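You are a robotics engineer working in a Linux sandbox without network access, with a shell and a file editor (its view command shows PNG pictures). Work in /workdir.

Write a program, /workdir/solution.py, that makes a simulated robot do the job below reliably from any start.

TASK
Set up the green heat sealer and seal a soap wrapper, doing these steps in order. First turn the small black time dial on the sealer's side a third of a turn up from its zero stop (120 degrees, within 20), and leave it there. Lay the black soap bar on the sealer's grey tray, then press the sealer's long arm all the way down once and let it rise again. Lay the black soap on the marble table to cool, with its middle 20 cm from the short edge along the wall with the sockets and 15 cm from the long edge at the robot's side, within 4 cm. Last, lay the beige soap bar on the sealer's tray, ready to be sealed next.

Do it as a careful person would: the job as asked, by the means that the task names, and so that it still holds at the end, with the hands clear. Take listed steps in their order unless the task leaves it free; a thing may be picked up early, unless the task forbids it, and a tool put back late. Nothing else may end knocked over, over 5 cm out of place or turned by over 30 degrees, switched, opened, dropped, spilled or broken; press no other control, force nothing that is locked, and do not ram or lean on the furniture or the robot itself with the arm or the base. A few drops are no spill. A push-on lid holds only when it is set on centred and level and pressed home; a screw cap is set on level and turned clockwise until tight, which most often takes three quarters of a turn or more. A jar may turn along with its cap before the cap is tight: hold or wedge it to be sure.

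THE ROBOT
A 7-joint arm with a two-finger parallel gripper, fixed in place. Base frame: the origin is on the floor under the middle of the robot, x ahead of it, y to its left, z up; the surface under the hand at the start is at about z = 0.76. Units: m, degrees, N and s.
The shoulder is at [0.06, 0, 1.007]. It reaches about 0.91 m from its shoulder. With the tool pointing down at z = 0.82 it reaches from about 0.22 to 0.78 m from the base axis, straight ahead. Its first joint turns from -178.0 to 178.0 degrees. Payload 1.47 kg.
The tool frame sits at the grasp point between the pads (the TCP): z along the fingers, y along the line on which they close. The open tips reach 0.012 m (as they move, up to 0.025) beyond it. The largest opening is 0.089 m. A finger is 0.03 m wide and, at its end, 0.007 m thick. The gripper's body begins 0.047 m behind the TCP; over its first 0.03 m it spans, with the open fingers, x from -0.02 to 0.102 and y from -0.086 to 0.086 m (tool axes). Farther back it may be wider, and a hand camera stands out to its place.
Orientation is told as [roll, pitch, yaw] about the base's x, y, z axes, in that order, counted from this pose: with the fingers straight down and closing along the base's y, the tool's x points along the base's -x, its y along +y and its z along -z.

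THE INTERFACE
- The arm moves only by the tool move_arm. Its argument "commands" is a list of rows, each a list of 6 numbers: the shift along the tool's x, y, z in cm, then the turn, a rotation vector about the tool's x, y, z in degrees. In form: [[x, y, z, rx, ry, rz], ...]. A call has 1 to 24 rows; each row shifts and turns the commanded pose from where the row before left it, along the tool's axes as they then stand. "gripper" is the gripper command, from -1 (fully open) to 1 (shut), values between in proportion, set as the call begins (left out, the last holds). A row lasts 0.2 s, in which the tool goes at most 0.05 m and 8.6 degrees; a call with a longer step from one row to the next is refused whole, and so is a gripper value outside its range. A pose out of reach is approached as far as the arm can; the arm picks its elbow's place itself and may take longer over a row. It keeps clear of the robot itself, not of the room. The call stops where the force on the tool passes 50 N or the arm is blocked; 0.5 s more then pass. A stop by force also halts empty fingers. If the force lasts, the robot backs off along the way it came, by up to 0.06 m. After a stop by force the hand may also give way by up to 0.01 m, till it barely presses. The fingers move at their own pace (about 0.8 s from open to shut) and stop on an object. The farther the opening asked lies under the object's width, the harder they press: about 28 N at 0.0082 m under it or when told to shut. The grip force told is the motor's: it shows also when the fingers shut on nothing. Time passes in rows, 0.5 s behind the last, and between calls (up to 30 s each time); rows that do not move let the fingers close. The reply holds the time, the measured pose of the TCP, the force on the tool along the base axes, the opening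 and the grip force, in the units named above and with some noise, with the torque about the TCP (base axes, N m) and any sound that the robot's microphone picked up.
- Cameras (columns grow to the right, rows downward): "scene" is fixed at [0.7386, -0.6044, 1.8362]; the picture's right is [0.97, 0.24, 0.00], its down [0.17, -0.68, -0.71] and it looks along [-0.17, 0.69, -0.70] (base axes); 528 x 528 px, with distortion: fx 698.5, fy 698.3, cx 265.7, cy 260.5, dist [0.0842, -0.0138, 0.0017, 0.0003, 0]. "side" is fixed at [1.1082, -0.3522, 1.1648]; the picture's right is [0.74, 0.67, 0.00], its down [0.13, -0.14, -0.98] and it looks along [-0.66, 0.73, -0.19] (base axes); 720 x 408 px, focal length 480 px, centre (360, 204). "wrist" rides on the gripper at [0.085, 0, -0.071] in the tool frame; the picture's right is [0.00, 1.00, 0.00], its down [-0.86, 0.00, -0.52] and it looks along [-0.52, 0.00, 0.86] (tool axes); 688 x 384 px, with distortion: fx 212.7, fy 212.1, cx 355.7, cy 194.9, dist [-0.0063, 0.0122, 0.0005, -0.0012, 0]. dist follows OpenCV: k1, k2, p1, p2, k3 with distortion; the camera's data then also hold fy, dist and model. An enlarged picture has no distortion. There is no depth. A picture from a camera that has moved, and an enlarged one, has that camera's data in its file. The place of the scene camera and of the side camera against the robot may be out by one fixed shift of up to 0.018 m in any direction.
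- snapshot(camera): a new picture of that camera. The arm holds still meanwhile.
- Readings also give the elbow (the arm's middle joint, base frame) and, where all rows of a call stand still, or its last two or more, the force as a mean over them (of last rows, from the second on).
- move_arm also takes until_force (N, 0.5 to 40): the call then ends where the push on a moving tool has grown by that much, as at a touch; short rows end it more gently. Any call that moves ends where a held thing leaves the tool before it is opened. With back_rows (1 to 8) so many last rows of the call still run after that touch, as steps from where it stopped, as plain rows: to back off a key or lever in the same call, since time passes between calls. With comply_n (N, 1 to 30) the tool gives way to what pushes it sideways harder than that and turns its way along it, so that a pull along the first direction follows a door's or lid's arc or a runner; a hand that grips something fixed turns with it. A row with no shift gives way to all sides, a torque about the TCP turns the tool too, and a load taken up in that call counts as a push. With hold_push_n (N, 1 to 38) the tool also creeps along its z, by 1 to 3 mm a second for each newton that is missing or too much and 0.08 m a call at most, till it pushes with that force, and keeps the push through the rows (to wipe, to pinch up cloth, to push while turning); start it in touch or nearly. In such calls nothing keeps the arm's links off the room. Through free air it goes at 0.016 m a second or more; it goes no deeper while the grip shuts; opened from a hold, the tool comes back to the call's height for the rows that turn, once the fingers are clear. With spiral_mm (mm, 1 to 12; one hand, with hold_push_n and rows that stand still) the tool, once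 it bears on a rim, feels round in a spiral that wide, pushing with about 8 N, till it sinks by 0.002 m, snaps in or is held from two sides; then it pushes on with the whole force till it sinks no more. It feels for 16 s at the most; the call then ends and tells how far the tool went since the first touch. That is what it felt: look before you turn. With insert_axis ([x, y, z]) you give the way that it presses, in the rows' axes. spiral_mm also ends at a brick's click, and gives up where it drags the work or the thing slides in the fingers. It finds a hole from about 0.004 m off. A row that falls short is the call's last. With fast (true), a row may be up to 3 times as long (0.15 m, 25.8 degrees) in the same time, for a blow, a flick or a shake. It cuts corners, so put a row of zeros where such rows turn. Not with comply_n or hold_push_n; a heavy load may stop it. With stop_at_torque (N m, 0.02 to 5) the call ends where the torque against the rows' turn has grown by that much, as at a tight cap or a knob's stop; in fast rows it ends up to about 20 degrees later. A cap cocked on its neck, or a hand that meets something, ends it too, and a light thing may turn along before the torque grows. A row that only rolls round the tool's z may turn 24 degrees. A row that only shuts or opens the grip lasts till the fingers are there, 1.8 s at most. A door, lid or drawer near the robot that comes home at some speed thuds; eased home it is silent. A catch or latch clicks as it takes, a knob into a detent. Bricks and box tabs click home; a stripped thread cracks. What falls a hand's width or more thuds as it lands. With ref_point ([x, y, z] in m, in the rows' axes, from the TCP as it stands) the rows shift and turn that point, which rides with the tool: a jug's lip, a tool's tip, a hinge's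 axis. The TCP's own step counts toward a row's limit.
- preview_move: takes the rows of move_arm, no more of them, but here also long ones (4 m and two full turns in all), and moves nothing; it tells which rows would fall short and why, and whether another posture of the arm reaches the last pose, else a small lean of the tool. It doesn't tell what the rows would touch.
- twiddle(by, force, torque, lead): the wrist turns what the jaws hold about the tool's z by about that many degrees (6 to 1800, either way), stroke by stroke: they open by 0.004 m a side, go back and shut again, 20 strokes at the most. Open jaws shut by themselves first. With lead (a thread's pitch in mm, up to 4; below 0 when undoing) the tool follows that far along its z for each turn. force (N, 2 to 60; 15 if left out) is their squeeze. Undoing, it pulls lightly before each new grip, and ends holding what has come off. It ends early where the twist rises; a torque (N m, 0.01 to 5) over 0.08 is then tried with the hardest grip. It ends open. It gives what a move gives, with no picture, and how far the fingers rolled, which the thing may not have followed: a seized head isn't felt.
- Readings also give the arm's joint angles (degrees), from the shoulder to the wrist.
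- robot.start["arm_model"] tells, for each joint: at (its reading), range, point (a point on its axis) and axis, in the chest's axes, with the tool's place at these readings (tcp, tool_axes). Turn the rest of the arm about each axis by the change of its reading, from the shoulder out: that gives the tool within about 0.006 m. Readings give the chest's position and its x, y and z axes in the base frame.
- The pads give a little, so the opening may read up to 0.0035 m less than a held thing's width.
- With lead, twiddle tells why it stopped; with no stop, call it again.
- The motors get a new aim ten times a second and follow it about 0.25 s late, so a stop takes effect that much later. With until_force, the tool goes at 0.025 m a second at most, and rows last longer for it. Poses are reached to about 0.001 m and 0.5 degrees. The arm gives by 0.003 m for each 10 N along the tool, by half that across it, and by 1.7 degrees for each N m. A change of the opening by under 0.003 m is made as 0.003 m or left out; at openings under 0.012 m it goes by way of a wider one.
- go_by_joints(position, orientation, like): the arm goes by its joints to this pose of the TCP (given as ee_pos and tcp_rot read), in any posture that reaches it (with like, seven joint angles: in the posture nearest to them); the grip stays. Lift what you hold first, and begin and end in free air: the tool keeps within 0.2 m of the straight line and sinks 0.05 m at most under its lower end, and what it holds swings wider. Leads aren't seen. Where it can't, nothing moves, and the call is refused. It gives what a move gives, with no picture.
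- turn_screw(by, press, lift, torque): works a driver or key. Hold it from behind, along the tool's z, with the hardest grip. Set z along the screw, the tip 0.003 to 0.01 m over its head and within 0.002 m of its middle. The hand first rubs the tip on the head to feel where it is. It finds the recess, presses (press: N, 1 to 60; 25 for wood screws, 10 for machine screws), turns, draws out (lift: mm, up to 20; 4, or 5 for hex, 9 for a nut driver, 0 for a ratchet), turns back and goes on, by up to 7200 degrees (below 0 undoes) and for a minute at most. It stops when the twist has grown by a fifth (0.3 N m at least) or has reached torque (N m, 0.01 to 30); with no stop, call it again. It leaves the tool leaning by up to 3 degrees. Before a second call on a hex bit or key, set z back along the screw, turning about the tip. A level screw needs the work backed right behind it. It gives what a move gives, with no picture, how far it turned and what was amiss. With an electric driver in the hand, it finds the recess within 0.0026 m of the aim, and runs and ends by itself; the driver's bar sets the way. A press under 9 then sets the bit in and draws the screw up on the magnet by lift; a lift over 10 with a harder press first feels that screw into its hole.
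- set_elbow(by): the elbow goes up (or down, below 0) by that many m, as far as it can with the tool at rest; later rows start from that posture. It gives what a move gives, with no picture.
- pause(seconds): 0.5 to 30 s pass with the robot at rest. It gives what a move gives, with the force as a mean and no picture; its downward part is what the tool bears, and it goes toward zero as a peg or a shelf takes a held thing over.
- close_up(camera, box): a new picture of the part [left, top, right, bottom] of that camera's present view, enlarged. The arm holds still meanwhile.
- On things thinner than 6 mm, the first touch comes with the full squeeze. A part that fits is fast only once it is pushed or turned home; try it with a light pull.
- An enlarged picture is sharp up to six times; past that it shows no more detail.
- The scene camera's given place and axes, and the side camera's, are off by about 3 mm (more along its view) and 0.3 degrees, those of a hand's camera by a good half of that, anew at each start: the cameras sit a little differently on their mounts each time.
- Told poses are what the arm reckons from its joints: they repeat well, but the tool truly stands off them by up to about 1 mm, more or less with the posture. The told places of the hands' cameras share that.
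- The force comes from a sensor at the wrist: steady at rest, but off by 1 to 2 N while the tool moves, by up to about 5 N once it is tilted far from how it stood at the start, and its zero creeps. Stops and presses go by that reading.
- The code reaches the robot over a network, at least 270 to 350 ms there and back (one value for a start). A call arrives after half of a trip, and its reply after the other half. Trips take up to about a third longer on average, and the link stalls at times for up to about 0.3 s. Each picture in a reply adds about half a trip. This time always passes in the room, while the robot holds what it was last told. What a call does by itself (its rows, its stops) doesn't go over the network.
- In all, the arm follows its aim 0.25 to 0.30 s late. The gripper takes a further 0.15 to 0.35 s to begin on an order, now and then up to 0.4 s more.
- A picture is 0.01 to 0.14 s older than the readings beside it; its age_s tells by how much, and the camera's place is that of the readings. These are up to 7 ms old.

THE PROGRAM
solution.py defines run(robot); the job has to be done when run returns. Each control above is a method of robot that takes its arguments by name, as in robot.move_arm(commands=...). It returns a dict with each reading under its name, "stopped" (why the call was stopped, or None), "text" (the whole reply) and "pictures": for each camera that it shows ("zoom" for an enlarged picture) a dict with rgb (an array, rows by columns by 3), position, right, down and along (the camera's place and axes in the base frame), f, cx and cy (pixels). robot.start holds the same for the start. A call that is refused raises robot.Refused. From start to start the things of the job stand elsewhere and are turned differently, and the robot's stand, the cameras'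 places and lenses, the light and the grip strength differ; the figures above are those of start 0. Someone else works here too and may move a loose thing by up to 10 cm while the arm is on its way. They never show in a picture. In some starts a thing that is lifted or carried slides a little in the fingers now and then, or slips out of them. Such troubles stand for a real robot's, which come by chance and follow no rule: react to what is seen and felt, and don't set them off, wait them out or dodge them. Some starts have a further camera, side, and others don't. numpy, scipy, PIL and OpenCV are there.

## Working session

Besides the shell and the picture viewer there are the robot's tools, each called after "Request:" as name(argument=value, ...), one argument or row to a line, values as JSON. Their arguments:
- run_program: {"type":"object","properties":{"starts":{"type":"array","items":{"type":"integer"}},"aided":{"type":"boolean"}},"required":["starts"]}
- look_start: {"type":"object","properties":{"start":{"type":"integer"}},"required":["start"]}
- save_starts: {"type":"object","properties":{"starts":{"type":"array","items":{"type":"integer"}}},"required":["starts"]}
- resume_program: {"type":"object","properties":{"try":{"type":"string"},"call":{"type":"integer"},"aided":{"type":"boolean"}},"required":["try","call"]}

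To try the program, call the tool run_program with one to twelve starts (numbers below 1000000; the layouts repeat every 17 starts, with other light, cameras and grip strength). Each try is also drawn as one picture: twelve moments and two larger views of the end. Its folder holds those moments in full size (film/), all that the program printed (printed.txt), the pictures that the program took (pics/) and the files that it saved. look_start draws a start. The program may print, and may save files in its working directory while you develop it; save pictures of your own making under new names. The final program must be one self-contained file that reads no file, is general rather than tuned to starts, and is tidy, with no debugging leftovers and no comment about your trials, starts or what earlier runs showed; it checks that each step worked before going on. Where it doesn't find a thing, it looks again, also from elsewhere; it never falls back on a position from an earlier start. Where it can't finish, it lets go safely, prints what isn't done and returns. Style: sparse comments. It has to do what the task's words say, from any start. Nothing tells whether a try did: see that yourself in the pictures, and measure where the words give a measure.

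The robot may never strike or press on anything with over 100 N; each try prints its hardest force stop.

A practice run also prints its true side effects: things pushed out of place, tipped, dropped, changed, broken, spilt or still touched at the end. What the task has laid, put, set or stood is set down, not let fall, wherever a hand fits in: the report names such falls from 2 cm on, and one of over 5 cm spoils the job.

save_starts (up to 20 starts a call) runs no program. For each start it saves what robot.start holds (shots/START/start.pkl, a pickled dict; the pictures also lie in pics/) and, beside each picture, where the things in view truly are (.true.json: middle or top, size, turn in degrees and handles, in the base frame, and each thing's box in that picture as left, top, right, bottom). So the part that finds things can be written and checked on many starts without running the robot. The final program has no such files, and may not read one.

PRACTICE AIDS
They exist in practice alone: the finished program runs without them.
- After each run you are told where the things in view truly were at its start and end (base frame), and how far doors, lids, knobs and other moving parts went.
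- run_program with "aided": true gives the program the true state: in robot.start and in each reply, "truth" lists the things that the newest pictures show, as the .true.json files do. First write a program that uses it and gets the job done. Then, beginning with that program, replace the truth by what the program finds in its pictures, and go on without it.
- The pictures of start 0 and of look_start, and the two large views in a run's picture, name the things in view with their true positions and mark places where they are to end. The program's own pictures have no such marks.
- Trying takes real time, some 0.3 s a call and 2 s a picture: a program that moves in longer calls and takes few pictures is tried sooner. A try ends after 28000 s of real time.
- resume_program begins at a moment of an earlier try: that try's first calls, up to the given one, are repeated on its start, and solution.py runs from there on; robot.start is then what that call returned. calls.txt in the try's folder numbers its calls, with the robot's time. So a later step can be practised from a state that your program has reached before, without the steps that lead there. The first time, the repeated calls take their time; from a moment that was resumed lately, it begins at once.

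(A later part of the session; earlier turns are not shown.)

```bash
cd /workdir && cat src/e_job.py
```

```text
# --------------------------------------------------------------------- job

SURVEY_VIEWS = [hand([0.47, 0.03, 1.20], 0, 15), hand([0.55, 0.03, 1.22], 10, 28),
                hand([0.42, -0.12, 1.22], -20, 12), hand([0.42, 0.05, 1.12], 25, 15)]
DIAL_SWING = (-30.0, 10.0)  # the tray is in the hand's way beyond this
DIAL_OPENING = 0.034


def line(start, end, step):
    count = int(np.linalg.norm(end.p - start.p) / step) + 1
    return [end.shifted((start.p - end.p) * k / count) for k in range(count - 1, -1, -1)]


def carried_along(grasp, before, after):
    """The grasp moved as the bar's estimate has; the bar's two ends are alike."""
    spin = min((after.R @ np.diag(s) @ before.R.T for s in SIGNS if s.prod() > 0), key=lambda R: -np.trace(R))
    return replace(grasp, p=after.p + spin @ (grasp.p - before.p), R=spin @ grasp.R)


def other(colour):
    return COLOURS[1 - COLOURS.index(colour)]


class Job:
    def __init__(self, robot):
        self.arm = Arm(robot)
        self.work = None
        self.held_width = None

    # Looking

    def survey(self):
        arm = self.arm
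        arm.move(arm.swung(arm.pose, SURVEY_VIEWS[0].p), gripper=-1)
        for view in SURVEY_VIEWS:
            arm.go_by_joints(view)
            picture = arm.picture()
            marble = marble_colour(picture, [0.42, 0.03, TABLE_Z])
            sealer, match = find_sealer(picture, marble)
            corner = find_corner(picture, sealer) if match > 0.65 else None
            if corner:
                self.work = Workplace(arm, picture, marble, sealer, corner)
                return
        raise Unfinished("the sealer and the table's corner can't be seen")

    def unwind(self, shape):
        """High over the open table there is room to bring the joints back to their plain posture."""
        arm, high = self.arm, self.table_views()[0]
        arm.follow(self.work.route(arm.swung(arm.pose, high.p), shape, 0.03))
        if arm.pose.p[2] > TABLE_Z + 0.18:
            arm.go_by_joints(high)

    def travel(self, goal, opening=MAX_OPENING):
        shape = np.vstack([hand_shape(self.arm.opening), hand_shape(opening)])
        for attempt in range(3):
            if attempt or self.arm.wound_up():
                self.unwind(shape)
            if self.arm.follow(self.work.route(goal, shape, 0.03), gripper=grip_command(opening)):
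                return
        raise Unfinished("the arm can't get to where it has to be")

    def look(self, *colours):
        return self.work.spot_soaps(self.arm.picture(), colours or COLOURS)

    def sealer_views(self):
        return [self.work.sealer @ hand(*view) for view in
                (([-0.02, -0.13, 0.36], 0, 32), ([0.0, -0.14, 0.27], -90, -15), ([-0.12, -0.20, 0.42], 10, 30))]

    def table_views(self):
        return [self.work.corner @ hand(*view) for view in
                (([0.25, -0.38, 0.42], 0, 15), ([0.22, -0.22, 0.28], 0, 10), ([0.28, -0.62, 0.34], -20, 15))]

    def inspect_sealer(self):
        """Find the whole sealer afresh; returns the bars in sight and the lever's angle."""
        work = self.work
        for view in self.sealer_views():
            self.travel(view)
            picture = self.arm.picture()
            sealer = work.spot_sealer(picture)
            if sealer:
                return work.spot_soaps(picture, COLOURS), lever_angle(picture, work.marble, sealer)
        raise Unfinished("the sealer with its arm up can't be seen")

    def locate(self, colour):
        """Search for a bar from one view after another."""
        self.work.soaps.pop(colour, None)
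        for view in self.table_views()[:1] + self.sealer_views()[:2] + self.table_views()[1:]:
            self.travel(view)
            if colour in self.look():
                return self.work.soaps[colour]
        raise Unfinished(f"the {colour} soap can't be found")

    def rise(self, opening):
        """Open the fingers and go straight up as far as there is room."""
        self.arm.grip(opening)
        self.held_width = None
        self.arm.move(self.arm.pose.shifted(CARRY_HEIGHT * Z), step=0.012)
        points, height = self.arm.pose(hand_shape(opening)), 0.0
        while height < HOVER - CARRY_HEIGHT and self.work.clearance(points + (height + 0.013) * Z, None) > 0.003:
            height += 0.013
        self.arm.move(self.arm.pose.shifted(height * Z))

    # The dial

    def dial_pose(self, swing, back=0.0, standoff=0.003):
        """Fingers either side of the knob, slanting so that the hand's body clears the housing."""
        corner = np.array([-FINGER_HALF, 0, fingertip(2 * KNOB_RADIUS) + back])
        fingers = hand([0, -standoff, -0.002], -90, -25) @ Pose(-corner, np.eye(3))
        return self.work.sealer @ Pose(np.zeros(3), turn(Y, swing)) @ fingers

    def dial_arc(self, first, last, degrees):
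        return [self.dial_pose(a) for a in np.linspace(first, last, int(abs(last - first) / degrees) + 2)[1:]]

    def read_dial(self, back):
        """Look at the dial from close by; returns its turn from the zero stop, or None."""
        work = self.work
        self.arm.move(self.dial_pose(0, back), gripper=grip_command(DIAL_OPENING + 0.012))
        picture = self.arm.picture()
        work.spot_soaps(picture, COLOURS)
        zoom = self.arm.close_up(picture, work.sealer.p, 0.05)
        sealer, match = find_dial(zoom, work.marble, work.sealer)
        if match < 0.55 or np.linalg.norm(sealer.p - work.sealer.p) > 0.025:
            return None
        # A picture tells distance less well than direction, so the table's height has half a say.
        work.sealer = sealer.shifted((work.corner.p[2] + DIAL_HEIGHT - sealer.p[2]) / 2 * Z)
        pointer = read_pointer(zoom, sealer)
        return None if pointer is None else pointer - POINTER_AT_ZERO

    def feel_for_label(self, swing):
        """Touch the housing beside the knob with the fingertips to learn just how far away it is."""
        arm, work = self.arm, self.work
        start = self.dial_pose(swing, standoff=0.009)
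        arm.move(self.dial_pose(swing, 0.04, 0.009), gripper=grip_command(DIAL_OPENING))
        if not arm.move(start, step=0.004, until_force=6):
            return False
        if arm.follow(line(arm.pose, self.dial_pose(swing, standoff=-0.006), 0.0007), until_force=2.5):
            return False
        inward = work.sealer.R[:, 1]
        work.sealer = work.sealer.shifted(inward * (inward @ (arm.pose.p - self.dial_pose(swing, standoff=0).p)))
        return arm.move(self.dial_pose(swing))

    def stroke(self, first, last):
        """Grip the knob, centre on it by how the hand is drawn aside, turn it and let go."""
        arm, work, aimed = self.arm, self.work, self.dial_pose(first)
        arm.grip(2 * KNOB_RADIUS - 0.008)
        turned = abs(arm.opening - 2 * KNOB_RADIUS) < 0.004
        if turned:
            closing = aimed.R[:, 1]
            work.sealer = work.sealer.shifted(closing * (closing @ (arm.pose.p - aimed.p)))
            turned = arm.follow(self.dial_arc(first, last, 4), aimed=aimed, until_force=20)
        arm.grip(DIAL_OPENING)
        return turned

    def turn_dial(self, by):
        arm = self.arm
        strokes = int(abs(by) / (np.ptp(DIAL_SWING) + 2)) + 1
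        first, last = sorted((DIAL_SWING[1] - abs(by) / strokes, DIAL_SWING[1]), reverse=by < 0)
        going = self.feel_for_label(first) and self.stroke(first, last)
        for _ in range(strokes - 1):
            going = (going and arm.follow(self.dial_arc(last, first, 7), aimed=self.dial_pose(last))
                     and self.stroke(first, last))
        arm.move(arm.pose @ Pose(-0.04 * Z, np.eye(3)), step=0.01)

    def bars_at_dial(self):
        points = np.vstack([self.dial_pose(swing, back, 0.006)(hand_shape(DIAL_OPENING))
                            for swing in DIAL_SWING for back in (0, 0.03)])
        return [colour for colour, soap in self.work.soaps.items() if soap.distance(points).min() < 0.008]

    def set_dial(self):
        for _ in range(4):
            self.inspect_sealer()
            self.travel(self.dial_pose(0, 0.12), DIAL_OPENING + 0.012)
            if self.read_dial(0.12) is None:
                continue
            for _ in range(3):
                setting = None if self.bars_at_dial() else self.read_dial(0.045)
                if setting is None:
                    break
                if abs(setting - DIAL_TURN) < 7:
                    self.arm.move(self.dial_pose(0, 0.12))
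                    return
                self.turn_dial(DIAL_TURN - setting)
            self.arm.move(self.dial_pose(0, 0.12))
            for colour in self.bars_at_dial():
                self.put_aside(colour)
        raise Unfinished("the dial doesn't come to its setting")

    # The soap

    def holding(self):
        return self.held_width is not None and abs(self.arm.opening - self.held_width) < 0.006

    def aim(self, colour, grasp):
        """The grasp corrected by a new look at the bar; None if that has gone or lies too far off."""
        work, before = self.work, self.work.soaps[colour]
        if colour not in self.look():
            del work.soaps[colour]
            return None
        moved = carried_along(grasp, before, work.soaps[colour])
        close = np.linalg.norm(moved.p - grasp.p) < 0.012 and moved.angle_to(grasp) < 8
        return moved if close and work.grasp_crowding(colour, moved) < np.inf else None

    def pick(self, colour, grasp):
        """Close in on the bar, checking at each stage that it is still there; the final grasp or None."""
        arm, work = self.arm, self.work
        self.travel(grasp.shifted(HOVER * Z), grasp.opening)
        for _ in range(2):
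            grasp = self.aim(colour, grasp)
            if grasp is None or not arm.move(grasp.shifted(CARRY_HEIGHT * Z), step=0.015):
                return None
        if not arm.move(grasp, step=0.003, until_force=5):
            return None
        expected = work.soaps[colour]
        if np.linalg.norm(self.look(colour).get(colour, expected).p - expected.p) > 0.02:
            return None
        work.soaps[colour] = expected
        arm.grip(0.0)
        self.held_width = grasp.width
        return grasp if self.holding() else None

    def carry(self, colour, goal, shape):
        for attempt in range(3):
            if attempt == 2:
                self.unwind(shape)
            if not self.holding() or self.arm.follow(self.work.route(goal, shape, 0.018, colour)):
                return self.holding()
        raise Unfinished(f"the arm can't carry the {colour} soap to its place")

    def lower(self, pose):
        """Go down until the bar rests on something; returns how far above the pose that was."""
        arm, near = self.arm, pose.shifted(0.015 * Z)
        free = arm.steady_force()[2]
        for _ in range(3):
            way = line(arm.pose, near, 0.003) if arm.pose.p[2] > near.p[2] else [arm.pose]
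            touched = not arm.follow(way + line(way[-1], pose.shifted(-0.008 * Z), 0.0012), until_force=4)
            if not touched or not self.holding() or arm.steady_force()[2] - free > 0.7:
                break
        return arm.pose.p[2] - pose.p[2]

    def lay(self, colour, grasp, spots):
        """Carry the gripped bar to a spot and set it down; False if it left the fingers on the way."""
        arm, work = self.arm, self.work
        held = grasp.held(work.soaps.pop(colour))
        shape = np.vstack([hand_shape(grasp.width), held.samples()])
        way_out = work.way_out(grasp @ held)
        if way_out.any():
            arm.move(arm.pose.shifted(way_out + 0.008 * Z), step=0.004, until_force=5)
        arm.move(arm.pose.shifted(CARRY_HEIGHT * Z), step=0.008)
        for choice in (spots, spots, work.spare_spots, work.spare_spots):
            _, pose = work.plan_placing(colour, grasp, held, choice())
            if pose is None:
                continue
            if not self.carry(colour, pose.shifted(CARRY_HEIGHT * Z), shape):
                return False
            picture, sealer = arm.picture(), work.sealer
            if choice == work.tray_spots:
                work.spot_sealer(picture)
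            work.spot_soaps(picture, [other(colour)])
            if work.sealer is not sealer or work.placing_crowding(colour, pose, held, grasp.width) == np.inf:
                continue
            if self.lower(pose) < 0.019 or not self.holding():
                return self.holding()
            arm.move(pose.shifted(CARRY_HEIGHT * Z), step=0.008)
        raise Unfinished(f"there is no free place for the {colour} soap")

    def transfer(self, colour, grasp, spots):
        """One go at moving a bar; returns where it is then seen to lie if it was properly set down."""
        taken = self.pick(colour, grasp)
        if taken is None:
            self.work.failed_grasps.append(grasp)
        laid = taken is not None and self.lay(colour, taken, spots)
        if self.held_width or self.arm.pose.p[2] < grasp.p[2] + HOVER / 2:
            self.rise(release_opening(grasp.width) if taken else grasp.opening)
            if colour not in self.look():
                self.locate(colour)
        return self.work.soaps[colour] if laid else None

    def plan(self, colour, spots, skews=(0,)):
        if colour not in self.work.soaps:
            self.locate(colour)
        return self.work.plan_grasp(colour, spots(), skews)

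    def put_aside(self, colour):
        for _ in range(6):
            grasp = self.plan(colour, self.work.spare_spots) or self.plan(colour, self.work.spare_spots, SKEWS)
            if grasp is None:
                break
            if self.transfer(colour, grasp, self.work.spare_spots):
                return
        raise Unfinished(f"the {colour} soap can't be taken up")

    def bring(self, colour, spots, in_place):
        soaps = self.work.soaps
        for _ in range(12):
            grasp = self.plan(colour, spots)
            if grasp is None:
                places = [spots()[0][1], soaps[colour].p]
                neighbour = soaps.get(other(colour))
                in_the_way = neighbour is not None and neighbour.distance(np.array(places)).min() < 0.075
                self.put_aside(other(colour) if in_the_way else colour)
                continue
            soap = self.transfer(colour, grasp, spots)
            if soap and in_place(soap):
                return
        raise Unfinished(f"the {colour} soap doesn't get to its place")

    def load(self, colour):
        self.bring(colour, self.work.tray_spots, self.work.on_tray)

    def cool(self):
        self.bring("black", self.work.cooling_spots, self.work.cooling)

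    # The lever

    def press_pose(self, angle, above=0.0):
        """The edge of the shut fingertips on the lever's handle, slanting no more than the reach needs."""
        def on_handle(lever, gap, tilt):
            edge = hand(lever_frame(lever)([HANDLE_REACH, 0, HANDLE_TOP + gap]), 15, tilt)
            return self.work.sealer @ edge @ Pose(np.array([FINGER_HALF, 0, -fingertip(0)]), np.eye(3))

        return on_handle(angle, above, next((t for t in (40, 48, 56) if self.arm.reaches(on_handle(0, 0, t))), 62))

    def touch_handle(self):
        """With the black soap seen on the tray, bring the fingertips down onto the handle."""
        arm, work = self.arm, self.work
        for _ in range(5):
            seen, _ = self.inspect_sealer()
            if not work.on_tray(seen.get("black") or self.locate("black")):
                self.load("black")
                continue
            self.travel(self.press_pose(LEVER_RAISED, 0.04), 0.0)
            arm.move(self.press_pose(LEVER_RAISED, 0.015), step=0.01, until_force=5)
            touched = not arm.move(self.press_pose(LEVER_RAISED - 3), step=0.002, until_force=2)
            if touched and abs(arm.pose.p[2] - self.press_pose(LEVER_RAISED).p[2]) < 0.008:
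                return
            arm.move(self.press_pose(LEVER_RAISED, 0.04), step=0.01)
        raise Unfinished("the sealer's handle can't be felt")

    def press_home(self):
        """Follow the lever's arc down and ease on until it bears on the housing; True if it does."""
        arm = self.arm
        arm.follow([self.press_pose(a) for a in np.arange(LEVER_RAISED - 1, 0, -1)], until_force=15)
        spring = arm.steady_force()[2]
        for _ in range(5):
            arm.move(arm.pose.shifted(-0.007 * Z), step=0.0005)
            if arm.steady_force(1.0)[2] - spring > 3.5:
                return arm.pose.p[2] - self.press_pose(0).p[2] < 0.007
        return False

    def seal(self):
        arm = self.arm
        self.touch_handle()
        home = self.press_home()
        rising = [self.press_pose(a) for a in np.arange(1, LEVER_RAISED + 1, 1.5)]
        arm.follow([pose for pose in rising if pose.p[2] > arm.pose.p[2]])
        arm.move(self.press_pose(LEVER_RAISED, 0.05), step=0.01)
        if not home:
            raise Unfinished("the sealer's arm doesn't go all the way down")
        if self.inspect_sealer()[1] < LEVER_RAISED - 6:
            raise Unfinished("the sealer's arm hasn't risen again")

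    # The end

    def check_result(self):
        work = self.work
        for _ in range(3):
            if not work.cooling(self.locate("black")):
                self.cool()
            elif not work.on_tray(self.inspect_sealer()[0].get("beige") or self.locate("beige")):
                self.load("beige")
            else:
                return
        raise Unfinished("the soaps don't stay in their places")

    def let_go(self):
        arm = self.arm
        if self.holding():
            arm.move(arm.pose.shifted(-0.15 * Z), step=0.002, until_force=4)
        if self.held_width:
            self.rise(release_opening(self.held_width))


def run(robot):
    job = Job(robot)
    steps = [("find the sealer and the table", job.survey),
             ("set the dial", job.set_dial),
             ("lay the black soap on the tray", lambda: job.load("black")),
             ("press the sealer's arm", job.seal),
             ("lay the black soap out to cool", job.cool),
             ("lay the beige soap on the tray", lambda: job.load("beige")),
             ("check that both soaps are in place", job.check_result)]
    for number, (_, step) in enumerate(steps):
        try:
            step()
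        except Exception as trouble:
            job.let_go()
            print(f"Stopped: {trouble}. Not done: {'; '.join(name for name, _ in steps[number:])}.")
            return
    print("Done: the dial is set, the black soap is sealed and cooling, the beige soap is on the tray.")
```

```bash
cd /workdir && cut -c1-220 runs/024_start5322/calls.txt | tail -50; ls runs/024_start5322/pics | head -80 | tr '\n' ' '; cat dev/strip.py
```

```text
46 90.0 s pause
47 91.5 s move_arm
48 93.0 s move_arm
49 94.2 s move_arm
50 94.6 s snapshot
51 98.1 s move_arm
52 98.4 s snapshot
53 104.5 s move_arm
54 106.5 s move_arm
55 109.4 s move_arm
56 114.5 s move_arm
57 115.8 s pause
58 119.6 s move_arm
59 121.5 s pause
60 125.3 s move_arm
61 127.1 s pause
62 131.0 s move_arm
63 133.1 s move_arm
64 138.2 s move_arm
65 138.6 s snapshot
66 142.6 s move_arm
67 143.0 s snapshot
68 145.4 s move_arm
69 145.7 s snapshot
70 147.5 s move_arm
71 150.8 s move_arm
72 151.1 s snapshot
73 153.6 s move_arm
74 155.5 s move_arm
75 157.7 s move_arm
76 159.8 s move_arm
77 161.3 s move_arm
78 162.6 s move_arm
79 162.9 s snapshot
80 165.8 s move_arm
81 166.1 s snapshot
82 169.3 s move_arm
83 169.6 s snapshot
84 172.3 s move_arm
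85 172.7 s snapshot
86 177.1 s move_arm
87 177.4 s snapshot
88 180.5 s move_arm
89 180.8 s snapshot
90 185.4 s move_arm
91 185.8 s snapshot
92 190.2 s move_arm
93 190.5 s snapshot
94 195.1 s move_arm
95 195.4 s snapshot
000_scene.json 000_scene.png 000_side.json 000_side.png 000_wrist.json 000_wrist.png 004_wrist.json 004_wrist.png 006_wrist.json 006_wrist.png 010_wrist.json 010_wrist.png 011_zoom.json 011_zoom.png 013_wrist.json 013_wrist.png 014_zoom.json 014_zoom.png 038_wrist.json 038_wrist.png 040_zoom.json 040_zoom.png 044_wrist.json 044_wrist.png 046_wrist.json 046_wrist.png 050_wrist.json 050_wrist.png 055_wrist.json 055_wrist.png 064_wrist.json 064_wrist.png 066_wrist.json 066_wrist.png 084_wrist.json 084_wrist.png 086_wrist.json 086_wrist.png 088_wrist.json 088_wrist.png 092_wrist.json 092_wrist.png 101_wrist.json 101_wrist.png 103_wrist.json 103_wrist.png 105_wrist.json 105_wrist.png 108_wrist.json 108_wrist.png 110_wrist.json 110_wrist.png 112_wrist.json 112_wrist.png 115_wrist.json 115_wrist.png 117_wrist.json 117_wrist.png 119_wrist.json 119_wrist.png import sys,glob,json,os,numpy as np,cv2
def shots(d):
    calls=[l.split() for l in open(d+'/calls.txt')]
    idx=[c for c in calls if c[3] in('snapshot','close_up')]
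    fs=sorted(f for f in glob.glob(d+'/pics/*.png') if not os.path.basename(f).startswith('000_'))
    return [(int(c[0]),float(c[1]),f) for c,f in zip(idx,fs)]
rows=[]
for a in sys.argv[1:]:
    d,t0,n=a.split(':'); S=[s for s in shots('/workdir/runs/'+d) if s[1]>=float(t0)][:int(n)]
    for k,t,f in S:
        im=cv2.resize(cv2.imread(f),(344,192),interpolation=cv2.INTER_AREA); cv2.putText(im,'%s #%d %.0fs'%(d.split('start')[-1],k,t),(3,15),0,0.5,(0,0,255),2); rows.append(im)
while len(rows)%4: rows.append(0*rows[0])
cv2.imwrite('/workdir/dev/m1.png',np.vstack([np.hstack(rows[k:k+4]) for k in range(0,len(rows),4)]))
```

View /workdir/runs/024_start5322/film.png

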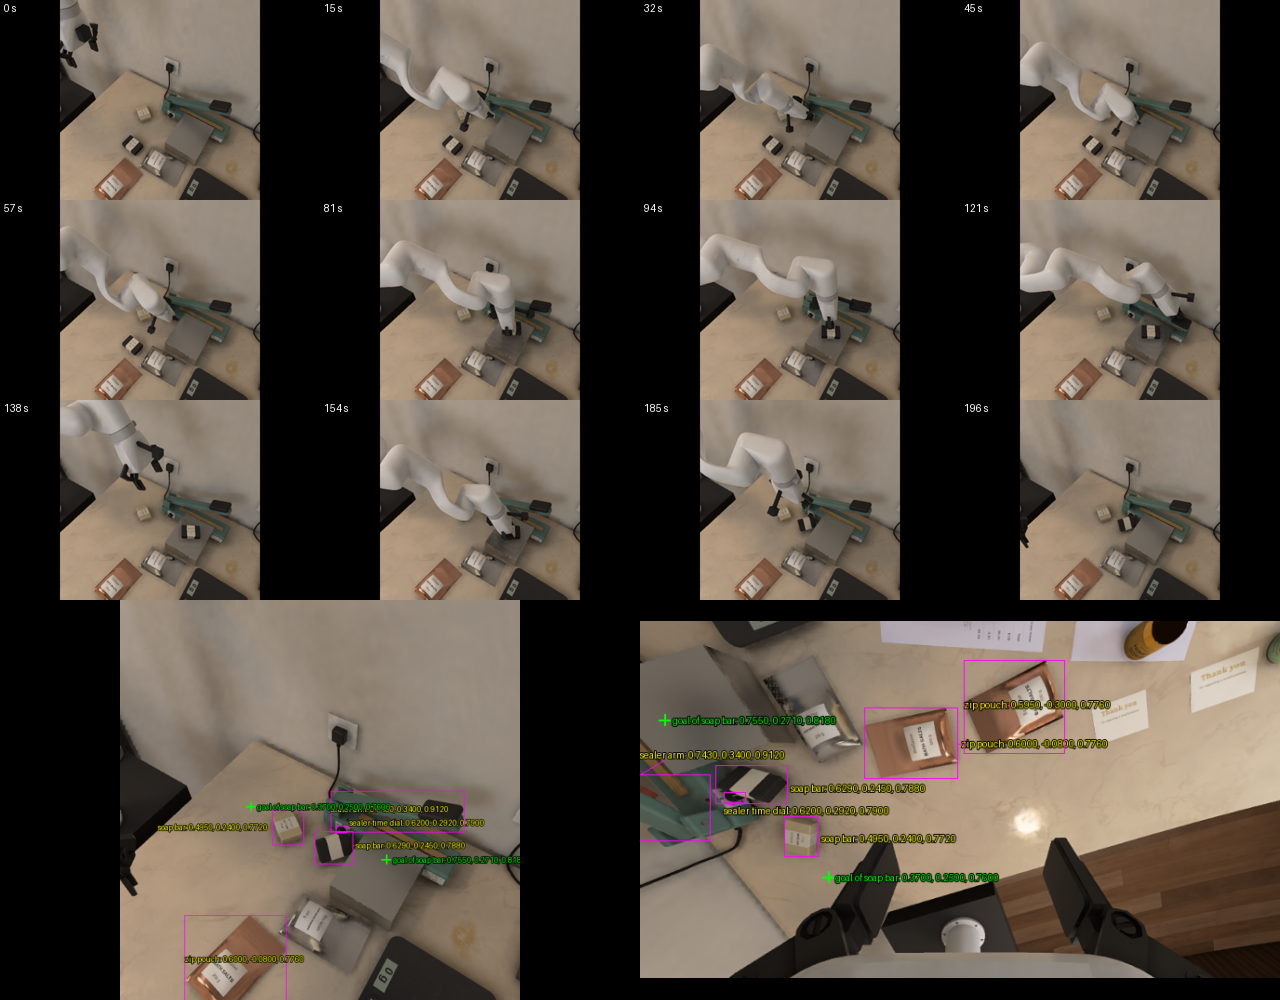

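```bash
cd /workdir && python dev/strip.py 024_start5322:140:16 && cat dev/hooks.py dev/resume_cool.py && cat dev/bench.py && ls dev && cat dev/v4.py | head -60
```

```text
# ---- development hooks
import pickle as _pk, traceback as _tb
np.set_printoptions(precision=4, suppress=True, linewidth=220)
_LOG = open('dev.log', 'w'); _PICS = []; _ST = {'depth': 0, 'truth': [], 'n': 0}
def _log(*a): print('  ' * _ST['depth'] + ' '.join(str(x) for x in a), file=_LOG, flush=True)
def _d(v):
    if isinstance(v, Pose):
        h, t, l = Rotation.from_matrix(v.R @ (FLIP if v.R[2, 2] < 0 and not isinstance(v, Box) else np.eye(3))).as_euler('ZYX', degrees=True)
        return '<%s h%.1f t%.1f l%.1f%s>' % (v.p, h, -t, l, ' w%.3f o%.3f' % (v.width, v.opening) if isinstance(v, Grasp) else '')
    if isinstance(v, dict): return '{' + ', '.join(k + ':' + _d(x) for k, x in v.items()) + '}'
    if isinstance(v, tuple): return '(' + ', '.join(_d(x) for x in v) + ')'
    if isinstance(v, (float, np.floating)): return '%.4f' % v
    if isinstance(v, (str, bool, np.bool_, int, type(None))): return str(v)
    return '.'
def _trace(owner, name, quiet=False):
    f = owner[name] if isinstance(owner, dict) else getattr(owner, name)
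    def g(*a, **k):
        args = ' '.join(s for s in map(_d, a) if s != '.')
        if not quiet: _log('>', name, args)
        _ST['depth'] += 1
        try: r = f(*a, **k)
        finally: _ST['depth'] -= 1
        if quiet or r is not None: _log('<', name, [x for x in a if isinstance(x, str)] or '', _d(r))
        return r
    owner.__setitem__(name, g) if isinstance(owner, dict) else setattr(owner, name, g)
for _n in [n for n in vars(Job) if not n.startswith('_') and n not in ('dial_pose', 'dial_arc', 'press_pose', 'holding', 'sealer_views', 'table_views', 'aim', 'bars_at_dial', 'look', 'plan')]: _trace(Job, _n)
for _n in ('find_sealer', 'find_dial', 'find_corner', 'find_soap', 'read_pointer', 'lever_angle'): _trace(globals(), _n, True)
_trace(Workplace, 'plan_grasp', True)
class _Proxy:
    def __init__(s, r): s._r = r; s.start = r.start; s.Refused = r.Refused; s.last = r.start
    def __getattr__(s, name):
        def call(**k):
            k = _inject(s, name, k)
            o = getattr(s._r, name)(**k); _ST['n'] += 1
            if 'ee_pos' in o:
                s.last = o
                _log('#%d' % _ST['n'], name[:5], len(k.get('commands', [])), {a: round(b, 2) for a, b in k.items() if a in ('gripper', 'until_force')} or '', 't', o['t'], o['ee_pos'], 'F', o.get('mean force', o['ft_force']), 'w', o['grip_width'], o['grip_force'], 'q', [round(q) for q in o['joint angles']], o.get('heard', ''), (o['stopped'] or '')[:110])
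            else:
                tr = [(t['name'][:11], t.get('now', t.get('centre')), *([t['yaw'], t['tilt']] if 'yaw' in t else [])) for t in o.get('truth', []) if t['name'] in ('soap bar', 'sealer time dial', 'sealer arm')]
                _log('#%d' % _ST['n'], name, tr)
                _PICS.append((name, o.get('truth'), np.array(s.last['ee_pos']), Rotation.from_euler('xyz', s.last['tcp_rot'], degrees=True).as_matrix() @ TOOL_AT_ZERO, s.last['grip_width']))
            return o
        return call
def _inject(proxy, name, k): return k
_run = run
def run(robot):
    try: _run(_Proxy(robot))
    except Exception: _log(_tb.format_exc()); print(_tb.format_exc()[-600:])
    _pk.dump(_PICS, open('log.pkl', 'wb'))
Job.set_dial = lambda self: None
Job.seal = lambda self: None
_load0 = Job.load
Job.load = lambda self, colour: None if colour == 'black' else _load0(self, colour)
_trace(Workplace, 'way_out', True)
_d0 = _d
def _d(v): return str(v) if isinstance(v, np.ndarray) and v.shape == (3,) else _d0(v) + (' skew %d' % v.skew if isinstance(v, Grasp) else '')
import sys,os; os.environ['OMP_NUM_THREADS']='1'; os.environ['OPENBLAS_NUM_THREADS']='1'; sys.path.insert(0,'/workdir/dev')
from v1 import *
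from multiprocessing import Pool
cv2.setNumThreads(1)
items=pickle.load(open('/workdir/dev/items.pkl','rb'))
colour=sys.argv[1]; tag=sys.argv[2]
if len(sys.argv)>3: exec(open(sys.argv[3]).read(),S.__dict__)
def pic(it):
    run,f,truth,p,R,w=it
    c=json.load(open(f.replace('.png','.json'))); c['rgb']=cv2.imread(f)[...,::-1]
    return S.Picture(c,S.Pose(p,R),w)
def dorun(run):
    its=[i for i in items if i[0]==run]; marble=S.marble_colour(pic(its[0]),[0.42,0.03,0.76])
    sealer=S.level([t for t in its[0][2] if t['name']=='sealer time dial'][0]['pivot'])
    bars=[t for t in its[0][2] if t['name']=='soap bar']; last={'black':np.array(bars[0]['centre']),'beige':np.array(bars[-1]['centre'])}
    out=[]
    for it in its:
        P=pic(it); bars=[t for t in it[2] if t['name']=='soap bar']; mine=None
        if len(bars)==2: mine=bars[colour=='beige']; last={'black':np.array(bars[0]['centre']),'beige':np.array(bars[1]['centre'])}
        elif bars:
            c=np.array(bars[0]['centre']); k=min(last,key=lambda k:np.linalg.norm(last[k]-c)); last[k]=c
            mine=bars[0] if k==colour else None
        vis=0;d=0
        if mine:
            b=S.Box(np.array(mine['centre']),S.turn(S.Z,mine['yaw']),S.SOAP/2); px=P.project(b.samples(0.01))
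            ok=np.all((px>=0)&(px<P.size-1),1); q=np.clip(px,0,P.size-1).astype(int)
            vis=(ok&(P.open_view[q[:,1],q[:,0]]>0)).mean(); d=np.linalg.norm(b.p-P.eye)
        s,m=S.find_soap(P,marble,colour,sealer)
        e=np.linalg.norm(s.p-mine['centre']) if (s is not None and mine) else 1
        ey=abs(S.wrap(S.bearing(s.R[:,0])-mine['yaw'],180)) if (s is not None and mine) else 0
        out.append((it[1],vis,d,float(m),e,ey,mine['centre'] if mine else None,None if s is None else s.p))
    return out
if __name__=='__main__':
    with Pool(2) as p: res=sum(p.map(dorun,sorted({i[0] for i in items}),1),[])
    pickle.dump(res,open('/workdir/dev/res_%s_%s.pkl'%(colour,tag),'wb'))
    for nm,sel in (('table near',lambda r:r[6][2]<0.78 and r[2]<0.3),('table far',lambda r:r[6][2]<0.78 and r[2]>=0.3),('tray',lambda r:abs(r[6][2]-0.83)<0.002)):
        a=np.array([r[3:6] for r in res if r[1]>0.95 and sel(r)]); g=a[a[:,0]>0.6]
        print(nm,len(a),'found',len(g),'match pct5/25/50',np.round(np.percentile(a[:,0],[5,25,50]),2),'err mm 50/95/max',np.round(1000*np.percentile(g[:,1],[50,95,100]),1),'yaw',np.round(np.percentile(g[:,2],[50,95,100]),1))
    print('false',[(r[0][14:-10].replace('/pics',''),round(r[3],2),round(r[4],3),round(r[1],2)) for r in res if r[3]>0.55 and r[4]>0.02])
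    print('missed',[(r[0][14:-10].replace('/pics',''),round(r[3],2),round(r[2],2)) for r in res if r[3]<0.6 and r[1]>0.95][:60])
base.py
bench.py
brief.py
cache.py
clean_brief.py
cov.py
cov2.py
cov3.py
cov4.py
dialonly.py
e1.py
e2.py
e3.py
edge.py
exp_press.py
final_candidate_1.py
final_candidate_2.py
forces.py
held.py
hooks.py
items.pkl
m1.png
m2.png
m3.png
mc.py
mc2.py
mont.py
res_beige_a.pkl
res_beige_b.pkl
res_beige_base.pkl
res_beige_c.pkl
res_beige_n1.pkl
res_beige_o1.pkl
res_black_base.pkl
res_black_k.pkl
res_black_n1.pkl
res_black_o1.pkl
resume_cool.py
skew.py
solution_clean_v1.py
src_015
src_019
stats.py
strip.py
t1.py
t10.py
t11.py
t12.py
t13.py
t14.py
t15.py
t16.py
t2.py
t3.py
t4.py
t5.py
t6.py
t7.py
t8.py
t9.py
util.py
v1.py
v2.py
v3.py
v4.py
v5.py
v6.py
v7.py
v8.py
var_a.py
var_b.py
var_c.py
var_k.py
var_old.py
vis.py
import sys,re; sys.path.insert(0,'/workdir/dev')
from v1 import *
def numbered(run):
    P=pics(run); ns=[int(m) for m in re.findall(r'#(\d+) (?:snapshot|close_up)',open(run+'/dev.log').read())]
    return dict(zip(ns,[P[k] for k in sorted(P)]))
if __name__=='__main__':
    P=numbered('/workdir/runs/014_start30'); marble=S.marble_colour(P[3][0],[0.42,0.03,0.76]); sealer=S.level([0.62,0.35,0.79])
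    for n in P:
        if 30<n<82:
            s,m=S.find_sealer(P[n][0],marble,sealer); print(n,np.round(s.p,3),round(S.bearing(s.R[:,0]),1),round(m,2),end=' | ')
    rows=[]
    for n,spot in ((70,(0.641,0.235,0.772)),(88,(0.751,0.283,0.83)),(92,(0.751,0.283,0.83)),(114,(0.751,0.283,0.83)),(128,(0.751,0.283,0.83))):
        pic,c,_=P[n]; sh=S.Sheet.facing(pic,np.array(spot),0.17,0.00065); px=pic.project(sh.points).astype(np.float32)
        rgb=cv2.remap(np.ascontiguousarray(c['rgb'][...,::-1]),px,None,cv2.INTER_LINEAR)
        g=lambda a:cv2.cvtColor(np.clip(a*255,0,255).astype(np.uint8),cv2.COLOR_GRAY2BGR)
        rows.append(np.vstack([rgb,g(S.soapness(sh,marble,'black'))]))
    cv2.imwrite('/workdir/dev/m1.png',np.hstack(rows))
```

View /workdir/dev/m1.png

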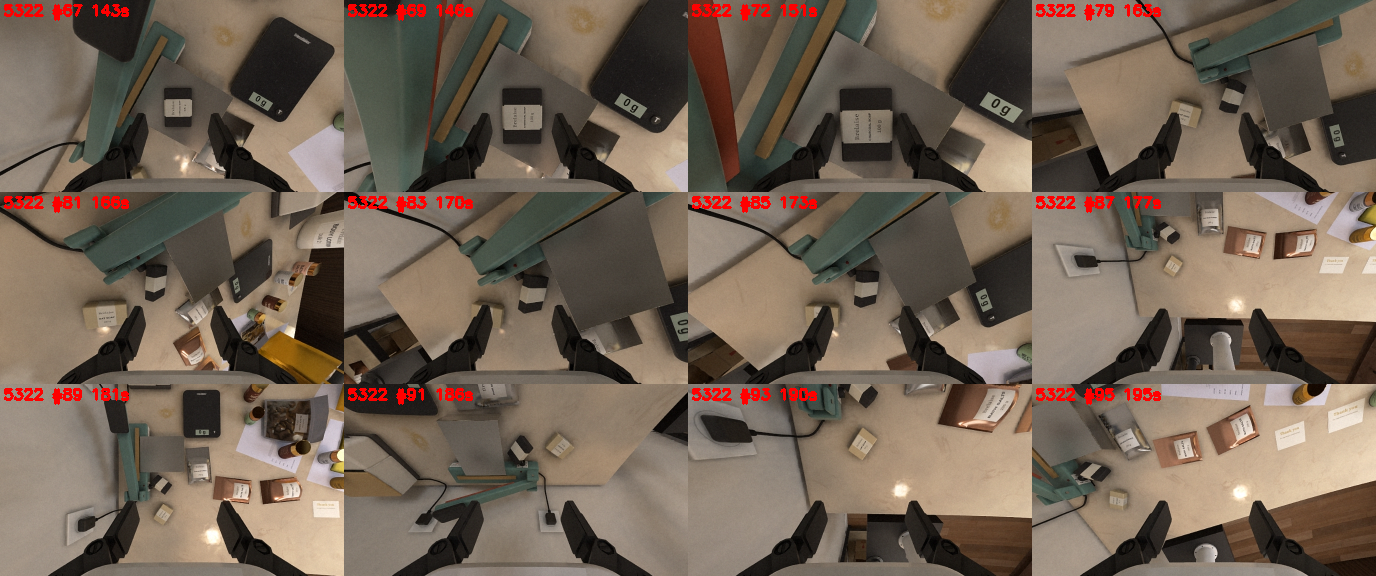

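```bash
cd /workdir && cat dev/v1.py dev/base.py dev/util.py | head -120; cat dev/edge.py | head -50; cat runs/024_start5322/pics/101_wrist.json | head -50; cat dev/t10.py | head -60; cat dev/mc.py
```

```text
import sys; sys.path.insert(0,'/workdir/dev'); sys.path.insert(0,'/workdir')
from util import *
import importlib.util
src=''.join(open('/workdir/src/'+f).read() for f in sorted(os.listdir('/workdir/src')) if f.endswith('.py'))
import types; S=types.ModuleType('S'); sys.modules['S']=S; exec(src,S.__dict__)
def pics(run):
    L=pickle.load(open(run+'/log.pkl','rb'))
    fs=sorted(f for f in glob.glob(run+'/pics/*.png') if '/000_' not in f)
    assert len(fs)==len(L),(len(fs),len(L))
    out={}
    for f,(name,truth,p,R,w) in zip(fs,L):
        c=json.load(open(f.replace('.png','.json'))); c['rgb']=cv2.imread(f)[...,::-1]
        out[os.path.basename(f)[:3]]=(S.Picture(c,S.Pose(p,R),w),c,truth)
    return out
if __name__=='__main__':
    P=pics('/workdir/runs/011_start5')
    marble=S.marble_colour(P['004'][0],[0.42,0.03,0.76]); print(marble)
    rows=[]
    for k,spot in (('119',(0.48,0.018,0.772)),('121',(0.48,0.018,0.772)),('157',(0.756,0.23,0.83)),('098',(0.48,0.018,0.772))):
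        pic,c,_=P[k]
        sh=S.Sheet.facing(pic,np.array(spot),0.2,0.0007)
        px=pic.project(sh.points).astype(np.float32)
        rgb=cv2.remap(np.ascontiguousarray(c['rgb'][...,::-1]),px,None,cv2.INTER_LINEAR)
        l,r,y=np.moveaxis(sh.colours-marble,-1,0)
        sh1=S.Sheet.facing(pic,np.array(spot),0.2,0.0007)
        ev=S.soapness(sh1,marble,'beige')
        g=lambda a:cv2.cvtColor(np.clip(a*255,0,255).astype(np.uint8),cv2.COLOR_GRAY2BGR)
        rows.append(np.hstack([rgb,g(y*3+0.4),g(r*3+0.4),g(ev)]))
    cv2.imwrite('/workdir/dev/m1.png',np.vstack(rows))
import numpy as np, cv2, pickle
from scipy.spatial.transform import Rotation as Rot
from scipy.optimize import least_squares

R0 = np.diag([-1.0, 1.0, -1.0])
def rot(axis, deg):
    a = np.asarray(axis, float)
    return Rot.from_rotvec(a / np.linalg.norm(a) * np.radians(deg)).as_matrix()
def from_rpy(rpy): return Rot.from_euler('xyz', rpy, degrees=True).as_matrix() @ R0
def to_rpy(R): return Rot.from_matrix(R @ R0).as_euler('xyz', degrees=True)
def hand(heading, tilt=0.0):
    return rot([0,0,1], heading) @ rot([0,1,0], -tilt) @ np.diag([1.0,-1.0,-1.0])

class Kin:
    def __init__(s, start):
        m = start['arm_model']
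        s.at = np.array(m['at']); s.lim = np.array(m['range'])
        c = np.array(start['chest position'])
        s.pt = np.array(m['point']) + c; s.ax = np.array(m['axis']); s.ax /= np.linalg.norm(s.ax,axis=1)[:,None]
        s.tcp = np.array(m['tcp']) + c; s.R = np.array(m['tool_axes']).T
    def fk(s, q):
        R = np.eye(3); t = np.zeros(3); pts=[]
        Rs = Rot.from_rotvec(s.ax*np.radians(np.asarray(q)-s.at)[:,None]).as_matrix()
        for Ri, p in zip(Rs, s.pt):
            pts.append(R@p+t)
            t = t + R @ (p - Ri @ p); R = R @ Ri
        return R @ s.tcp + t, R @ s.R, np.array(pts)
    def ik(s, p, R, q0=None):
        az = np.degrees(np.arctan2(p[1], p[0]-s.pt[0][0]))
        h = np.degrees(np.arctan2(R[0,1], -R[1,1]))
        if q0 is None: q0 = np.array([az, 0, 0, 90, 0, 80, np.clip((az-h+180)%360-180,-170,170)])
        def f(q):
            pp, RR, _ = s.fk(q)
            return np.r_[(pp-p)*1000, Rot.from_matrix(RR@R.T).as_rotvec()*300, 0.01*q[2]]
        r = least_squares(f, q0, bounds=(s.lim[:,0], s.lim[:,1]))
        return r.x, np.linalg.norm(r.fun[:6])

class Arm:
    def __init__(s, robot):
        s.r = robot; s.kin = Kin(robot.start); s.take(robot.start)
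    def take(s, o):
        s.o = o; s.p = np.array(o['ee_pos'], float); s.R = from_rpy(o['tcp_rot']); return o
    def rows(s, poses, step=0.04, turn=8.0):
        out = []; p, R = s.p, s.R
        for p1, R1 in poses:
            p1 = np.asarray(p1, float)
            rv = Rot.from_matrix(R.T @ R1).as_rotvec()
            n = max(1, int(np.ceil(max(np.linalg.norm(p1-p)/step, np.degrees(np.linalg.norm(rv))/turn))))
            d = (p1-p)/n; dR = Rot.from_rotvec(rv/n).as_matrix()
            for _ in range(n):
                out.append([*map(float, R.T@d*100), *map(float, np.degrees(rv/n))]); R = R@dR
            p, R = p1, R1
        return out
    def path(s, poses, step=0.04, turn=8.0, **kw):
        rows = s.rows(poses, step, turn)
        for i in range(0, len(rows), 24):
            o = s.take(s.r.move_arm(commands=rows[i:i+24], **kw))
            if o['stopped']: break
        return o
    def move(s, p, R=None, **kw): return s.path([(p, s.R if R is None else R)], **kw)
    def joints(s, p, R):
        q, e = s.kin.ik(np.array(p), R)
        return s.take(s.r.go_by_joints(position=[float(v) for v in p], orientation=[float(v) for v in to_rpy(R)], like=[float(v) for v in q]))

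def project(c, P):
    P = np.asarray(P, float); d = P - np.array(c['position'])
    z = d @ np.array(c['along']); x = d @ np.array(c['right'])/z; y = d @ np.array(c['down'])/z
    if c.get('dist') is not None:
        k1,k2,p1,p2,k3 = c['dist']; r2 = x*x+y*y; g = 1+r2*(k1+r2*(k2+r2*k3))
        x, y = x*g+2*p1*x*y+p2*(r2+2*x*x), y*g+p1*(r2+2*y*y)+2*p2*x*y
    return np.stack([c['f']*x+c['cx'], c.get('fy',c['f'])*y+c['cy']], -1)
def ray(c, uv):
    uv = np.asarray(uv, float)
    xd = (uv[...,0]-c['cx'])/c['f']; yd = (uv[...,1]-c['cy'])/c.get('fy',c['f']); x,y = xd,yd
    if c.get('dist') is not None:
        k1,k2,p1,p2,k3 = c['dist']
        for _ in range(20):
            r2 = x*x+y*y; g = 1+r2*(k1+r2*(k2+r2*k3))
            x, y = (xd-2*p1*x*y-p2*(r2+2*x*x))/g, (yd-p1*(r2+2*y*y)-2*p2*x*y)/g
    return x[...,None]*np.array(c['right'])+y[...,None]*np.array(c['down'])+np.array(c['along'])
def hit(c, uv, axis, val):
    d = ray(c, uv); o = np.array(c['position'])
    return o + d*((val-o[axis])/d[...,axis])[...,None]
import sys, json, glob, os
sys.path.insert(0,'/workdir/dev')
from base import *
from mont import mont
def load(f):
    f=f.replace('.png','').replace('.json','')
    c=json.load(open(f+'.json')); c={k:(np.array(v) if isinstance(v,list) else v) for k,v in c.items()}
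    c['rgb']=cv2.imread(f+'.png')[...,::-1].copy(); return c
_load = Job.load
def _staged(self, colour):
    arm, work = self.arm, self.work
    x, y, yaw = {'black': (0.028, -0.105, 10), 'beige': (0.030, -0.095, 25)}[colour]
    if colour not in _ST:
        _ST[colour] = True
        spot = lambda: [(0.0, work.sealer([-0.05, y, -DIAL_HEIGHT]))]
        for _ in range(4):
            grasp = self.plan(colour, work.tray_spots)
            taken = self.pick(colour, grasp)
            if taken: break
            self.rise(grasp.opening)
        held = taken.inverse() @ work.soaps.pop(colour)
        shape = np.vstack([hand_shape(taken.width), held.samples()])
        at = lambda x: min((Pose(work.sealer([x, y, SOAP[2] / 2 - DIAL_HEIGHT]), turn(Z, yaw + k * 90)) @ held.inverse() for k in range(4)), key=lambda p: p.angle_to(hand([0, 0, 0], yaw, 18)))
        arm.move(arm.pose.shifted(CARRY_HEIGHT * Z), step=0.008)
        self.carry(colour, at(-0.02).shifted(CARRY_HEIGHT * Z), shape)
        arm.move(at(-0.02).shifted(0.008 * Z), step=0.005)
        arm.move(at(x).shifted(0.008 * Z), step=0.004, until_force=4)
        arm.move(arm.pose.shifted(-0.012 * Z), step=0.001, until_force=3)
        self.rise(release_opening(taken.width))
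        _log('STAGED', colour)
    _load(self, colour)
Job.load = _staged
_trace(Workplace, 'way_out', True)
_d0 = _d
def _d(v): return str(v) if isinstance(v, np.ndarray) and v.shape == (3,) else _d0(v)
{"position": [0.5787, 0.282, 1.0547], "right": [0.9527, -0.3039, -0.0013], "down": [-0.3026, -0.9491, 0.0877], "along": [-0.0279, -0.0832, -0.9962], "f": 212.7, "cx": 355.7, "cy": 194.9, "fy": 212.1, "dist": [-0.0063, 0.0122, 0.0005, -0.0012, 0], "model": "radial", "age_s": 0.037}import sys,time,pickle,glob,json
sys.path.insert(0,'/workdir/dev')
from util import shots
exec(''.join(open(f).read() for f in sorted(glob.glob('/workdir/src/[a-d]_*.py'))))
np.set_printoptions(precision=3,suppress=True,linewidth=200)
class Fake: start=pickle.load(open('/workdir/shots/0/start.pkl','rb'))
def world(i):
    c=shots(f'/workdir/runs/005_start{i}')[0]; P=Picture(c,Pose(c['p'],c['R']),c['w']); m=marble_colour(P,[0.42,0.03,0.76])
    s,_=find_sealer(P,m); arm=Arm(Fake); arm.pose=Pose(c['p'],c['R'])
    return Workplace(arm,P,m,s,find_corner(P,s))
def desc(w,p):
    h,t,l=Rotation.from_matrix(p.R@FLIP).as_euler('ZYX',degrees=True); return 'tw%d t%d b%d'%(w.arm.twist(p),-round(t),w.arm.bend(p))
def do(w,col,spots,tag):
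    t0=time.time(); g=w.plan_grasp(col,spots); t1=time.time()-t0
    if g is None: print('  ',tag,col,'NO PLAN %.1fs'%t1); return False
    held=g.inverse()@w.soaps[col]; c,pl=w.plan_placing(col,g,held,spots)
    w.arm.pose=Pose(g.p+CARRY_HEIGHT*Z,g.R); shape=np.vstack([hand_shape(g.width),held.samples()]); t0=time.time()
    r=w.route(pl.shifted(CARRY_HEIGHT*Z),shape,0.018,col); t2=time.time()-t0
    wall=min(WALL_GAP-w.corner.inverse()(p(shape))[:,1].max() for p in r)
    print('  ',tag,col,desc(w,g),'w%.3f o%.3f'%(g.width,g.opening),'cr %.2f'%w.grasp_crowding(col,g),'->',desc(w,pl),(pl@held).p-w.sealer.p,'c %.2f'%c,'n',len(r),'maxz %.3f'%max((p@held).p[2]-0.772 for p in r),'wall %.3f'%wall,'minb %d'%min(w.arm.bend(p) for p in r),'%.1fs %.1fs'%(t1,t2))
    w.soaps[col]=pl@held; return True
if __name__=='__main__':
  for i in range(1,13):
    w=world(i); print(i)
    for col,sp,tag in (('black',w.tray_spots(),'tray'),('black',w.cooling_spots(),'cool'),('beige',w.tray_spots(),'tray')):
        if not do(w,col,sp,tag):
            do(w,col,w.spare_spots(),'spare'); do(w,col,sp,tag)
import os; os.environ['OMP_NUM_THREADS']='1'; os.environ['OPENBLAS_NUM_THREADS']='1'
import sys,copy; sys.path.insert(0,'/workdir/dev')
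from t10 import *
from multiprocessing import Pool
W={i:world(i) for i in range(1,13)}
S0={i:dict(W[i].soaps) for i in W}
def other(c): return COLOURS[1-COLOURS.index(c)]
def move(w,col,g,spots,note):
    b=w.soaps.pop(col); held=g.held(b); shape=np.vstack([hand_shape(g.width),held.samples()])
    out=w.way_out(g@held); poses=[g.shifted(0.006*Z)]+([g.shifted(out+0.008*Z)] if out.any() else []); poses.append(poses[-1].shifted(CARRY_HEIGHT*Z)); w.arm.pose=poses[-1]
    c,pl=w.plan_placing(col,g,held,spots); r=poses+w.route(pl.shifted(CARRY_HEIGHT*Z),shape,0.018,col)
    d=(1,'')
    for a,e in zip(r,r[1:]):
        for p in w.arm.between(a,e,0.006,3):
            pts=p(shape); local=w.sealer.inverse()(pts)
            d=min([d,(w.wall_room(pts),'wall'),(w.plugs.distance(pts).min(),'plug')]+[(part.distance(local).min(),k) for k,part in sealer_boxes().items()])
    if d[0]<0.002: note.append('HIT %s %.3f'%(d[1],d[0]))
    w.soaps[col]=pl@held
def bring(w,col,spots,note):
    for _ in range(4):
        g=w.plan_grasp(col,spots(),(0,))
        if g: move(w,col,g,spots(),note); return True
        nb=w.soaps.get(other(col)); way=nb is not None and nb.distance(np.array([spots()[0][1],w.soaps[col].p])).min()<0.075
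        c=other(col) if way else col
        g=w.plan_grasp(c,w.spare_spots(),(0,)) or w.plan_grasp(c,w.spare_spots(),SKEWS)
        if g is None: note.append('NOGRIP '+c); return False
        note.append('aside-%s%s'%(c,'-skew' if g.skew else '')); move(w,c,g,w.spare_spots(),note)
    note.append('LOOP'); return False
def trial(seed):
    rng=np.random.default_rng(seed); i=1+seed%12; w=W[i]; w.soaps=dict(S0[i]); col=COLOURS[rng.integers(2)]
    if len(w.soaps)<2: return seed,None,[],None
    if col=='beige':
        if not(bring(w,'black',w.tray_spots,[]) and bring(w,'black',w.cooling_spots,[])): return seed,None,[],None
    while True:
        b=w.soaps[col].shifted(turn(Z,rng.uniform(0,360))@[rng.uniform(0.04,0.10),0,0]); pts=b.samples(); L=w.corner.inverse()(pts)
        if L[:,0].min()>0 and L[:,1].max()<0 and min(p.distance(pts).min() for p in w.boxes(col))>0.005 and w.clutter.distance(pts).min()>0.003: break
    w.soaps[col]=b; note=[]
    try:
        okk=bring(w,col,w.tray_spots,note) and (col=='beige' or bring(w,'black',w.cooling_spots,note) and bring(w,'beige',w.tray_spots,note))
    except Unfinished as e: okk=False; note.append(str(e))
    return seed,okk,note,(i,col,np.round(b.p[:2],3),np.round(w.sealer.inverse()(b.p)[:2],3),round(bearing(b.R[:,0])))
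if __name__=='__main__':
    with Pool(2) as P: R=[r for r in P.map(trial,range(int(sys.argv[1]),int(sys.argv[2])),4) if r[1] is not None]
    print(len(R),'ok',sum(r[1] for r in R),'aside',sum(any('aside' in n for n in r[2]) for r in R),'skew',sum(any('skew' in n for n in r[2]) for r in R))
    for r in R:
        if not r[1] or any('HIT' in n for n in r[2]): print(r)
```

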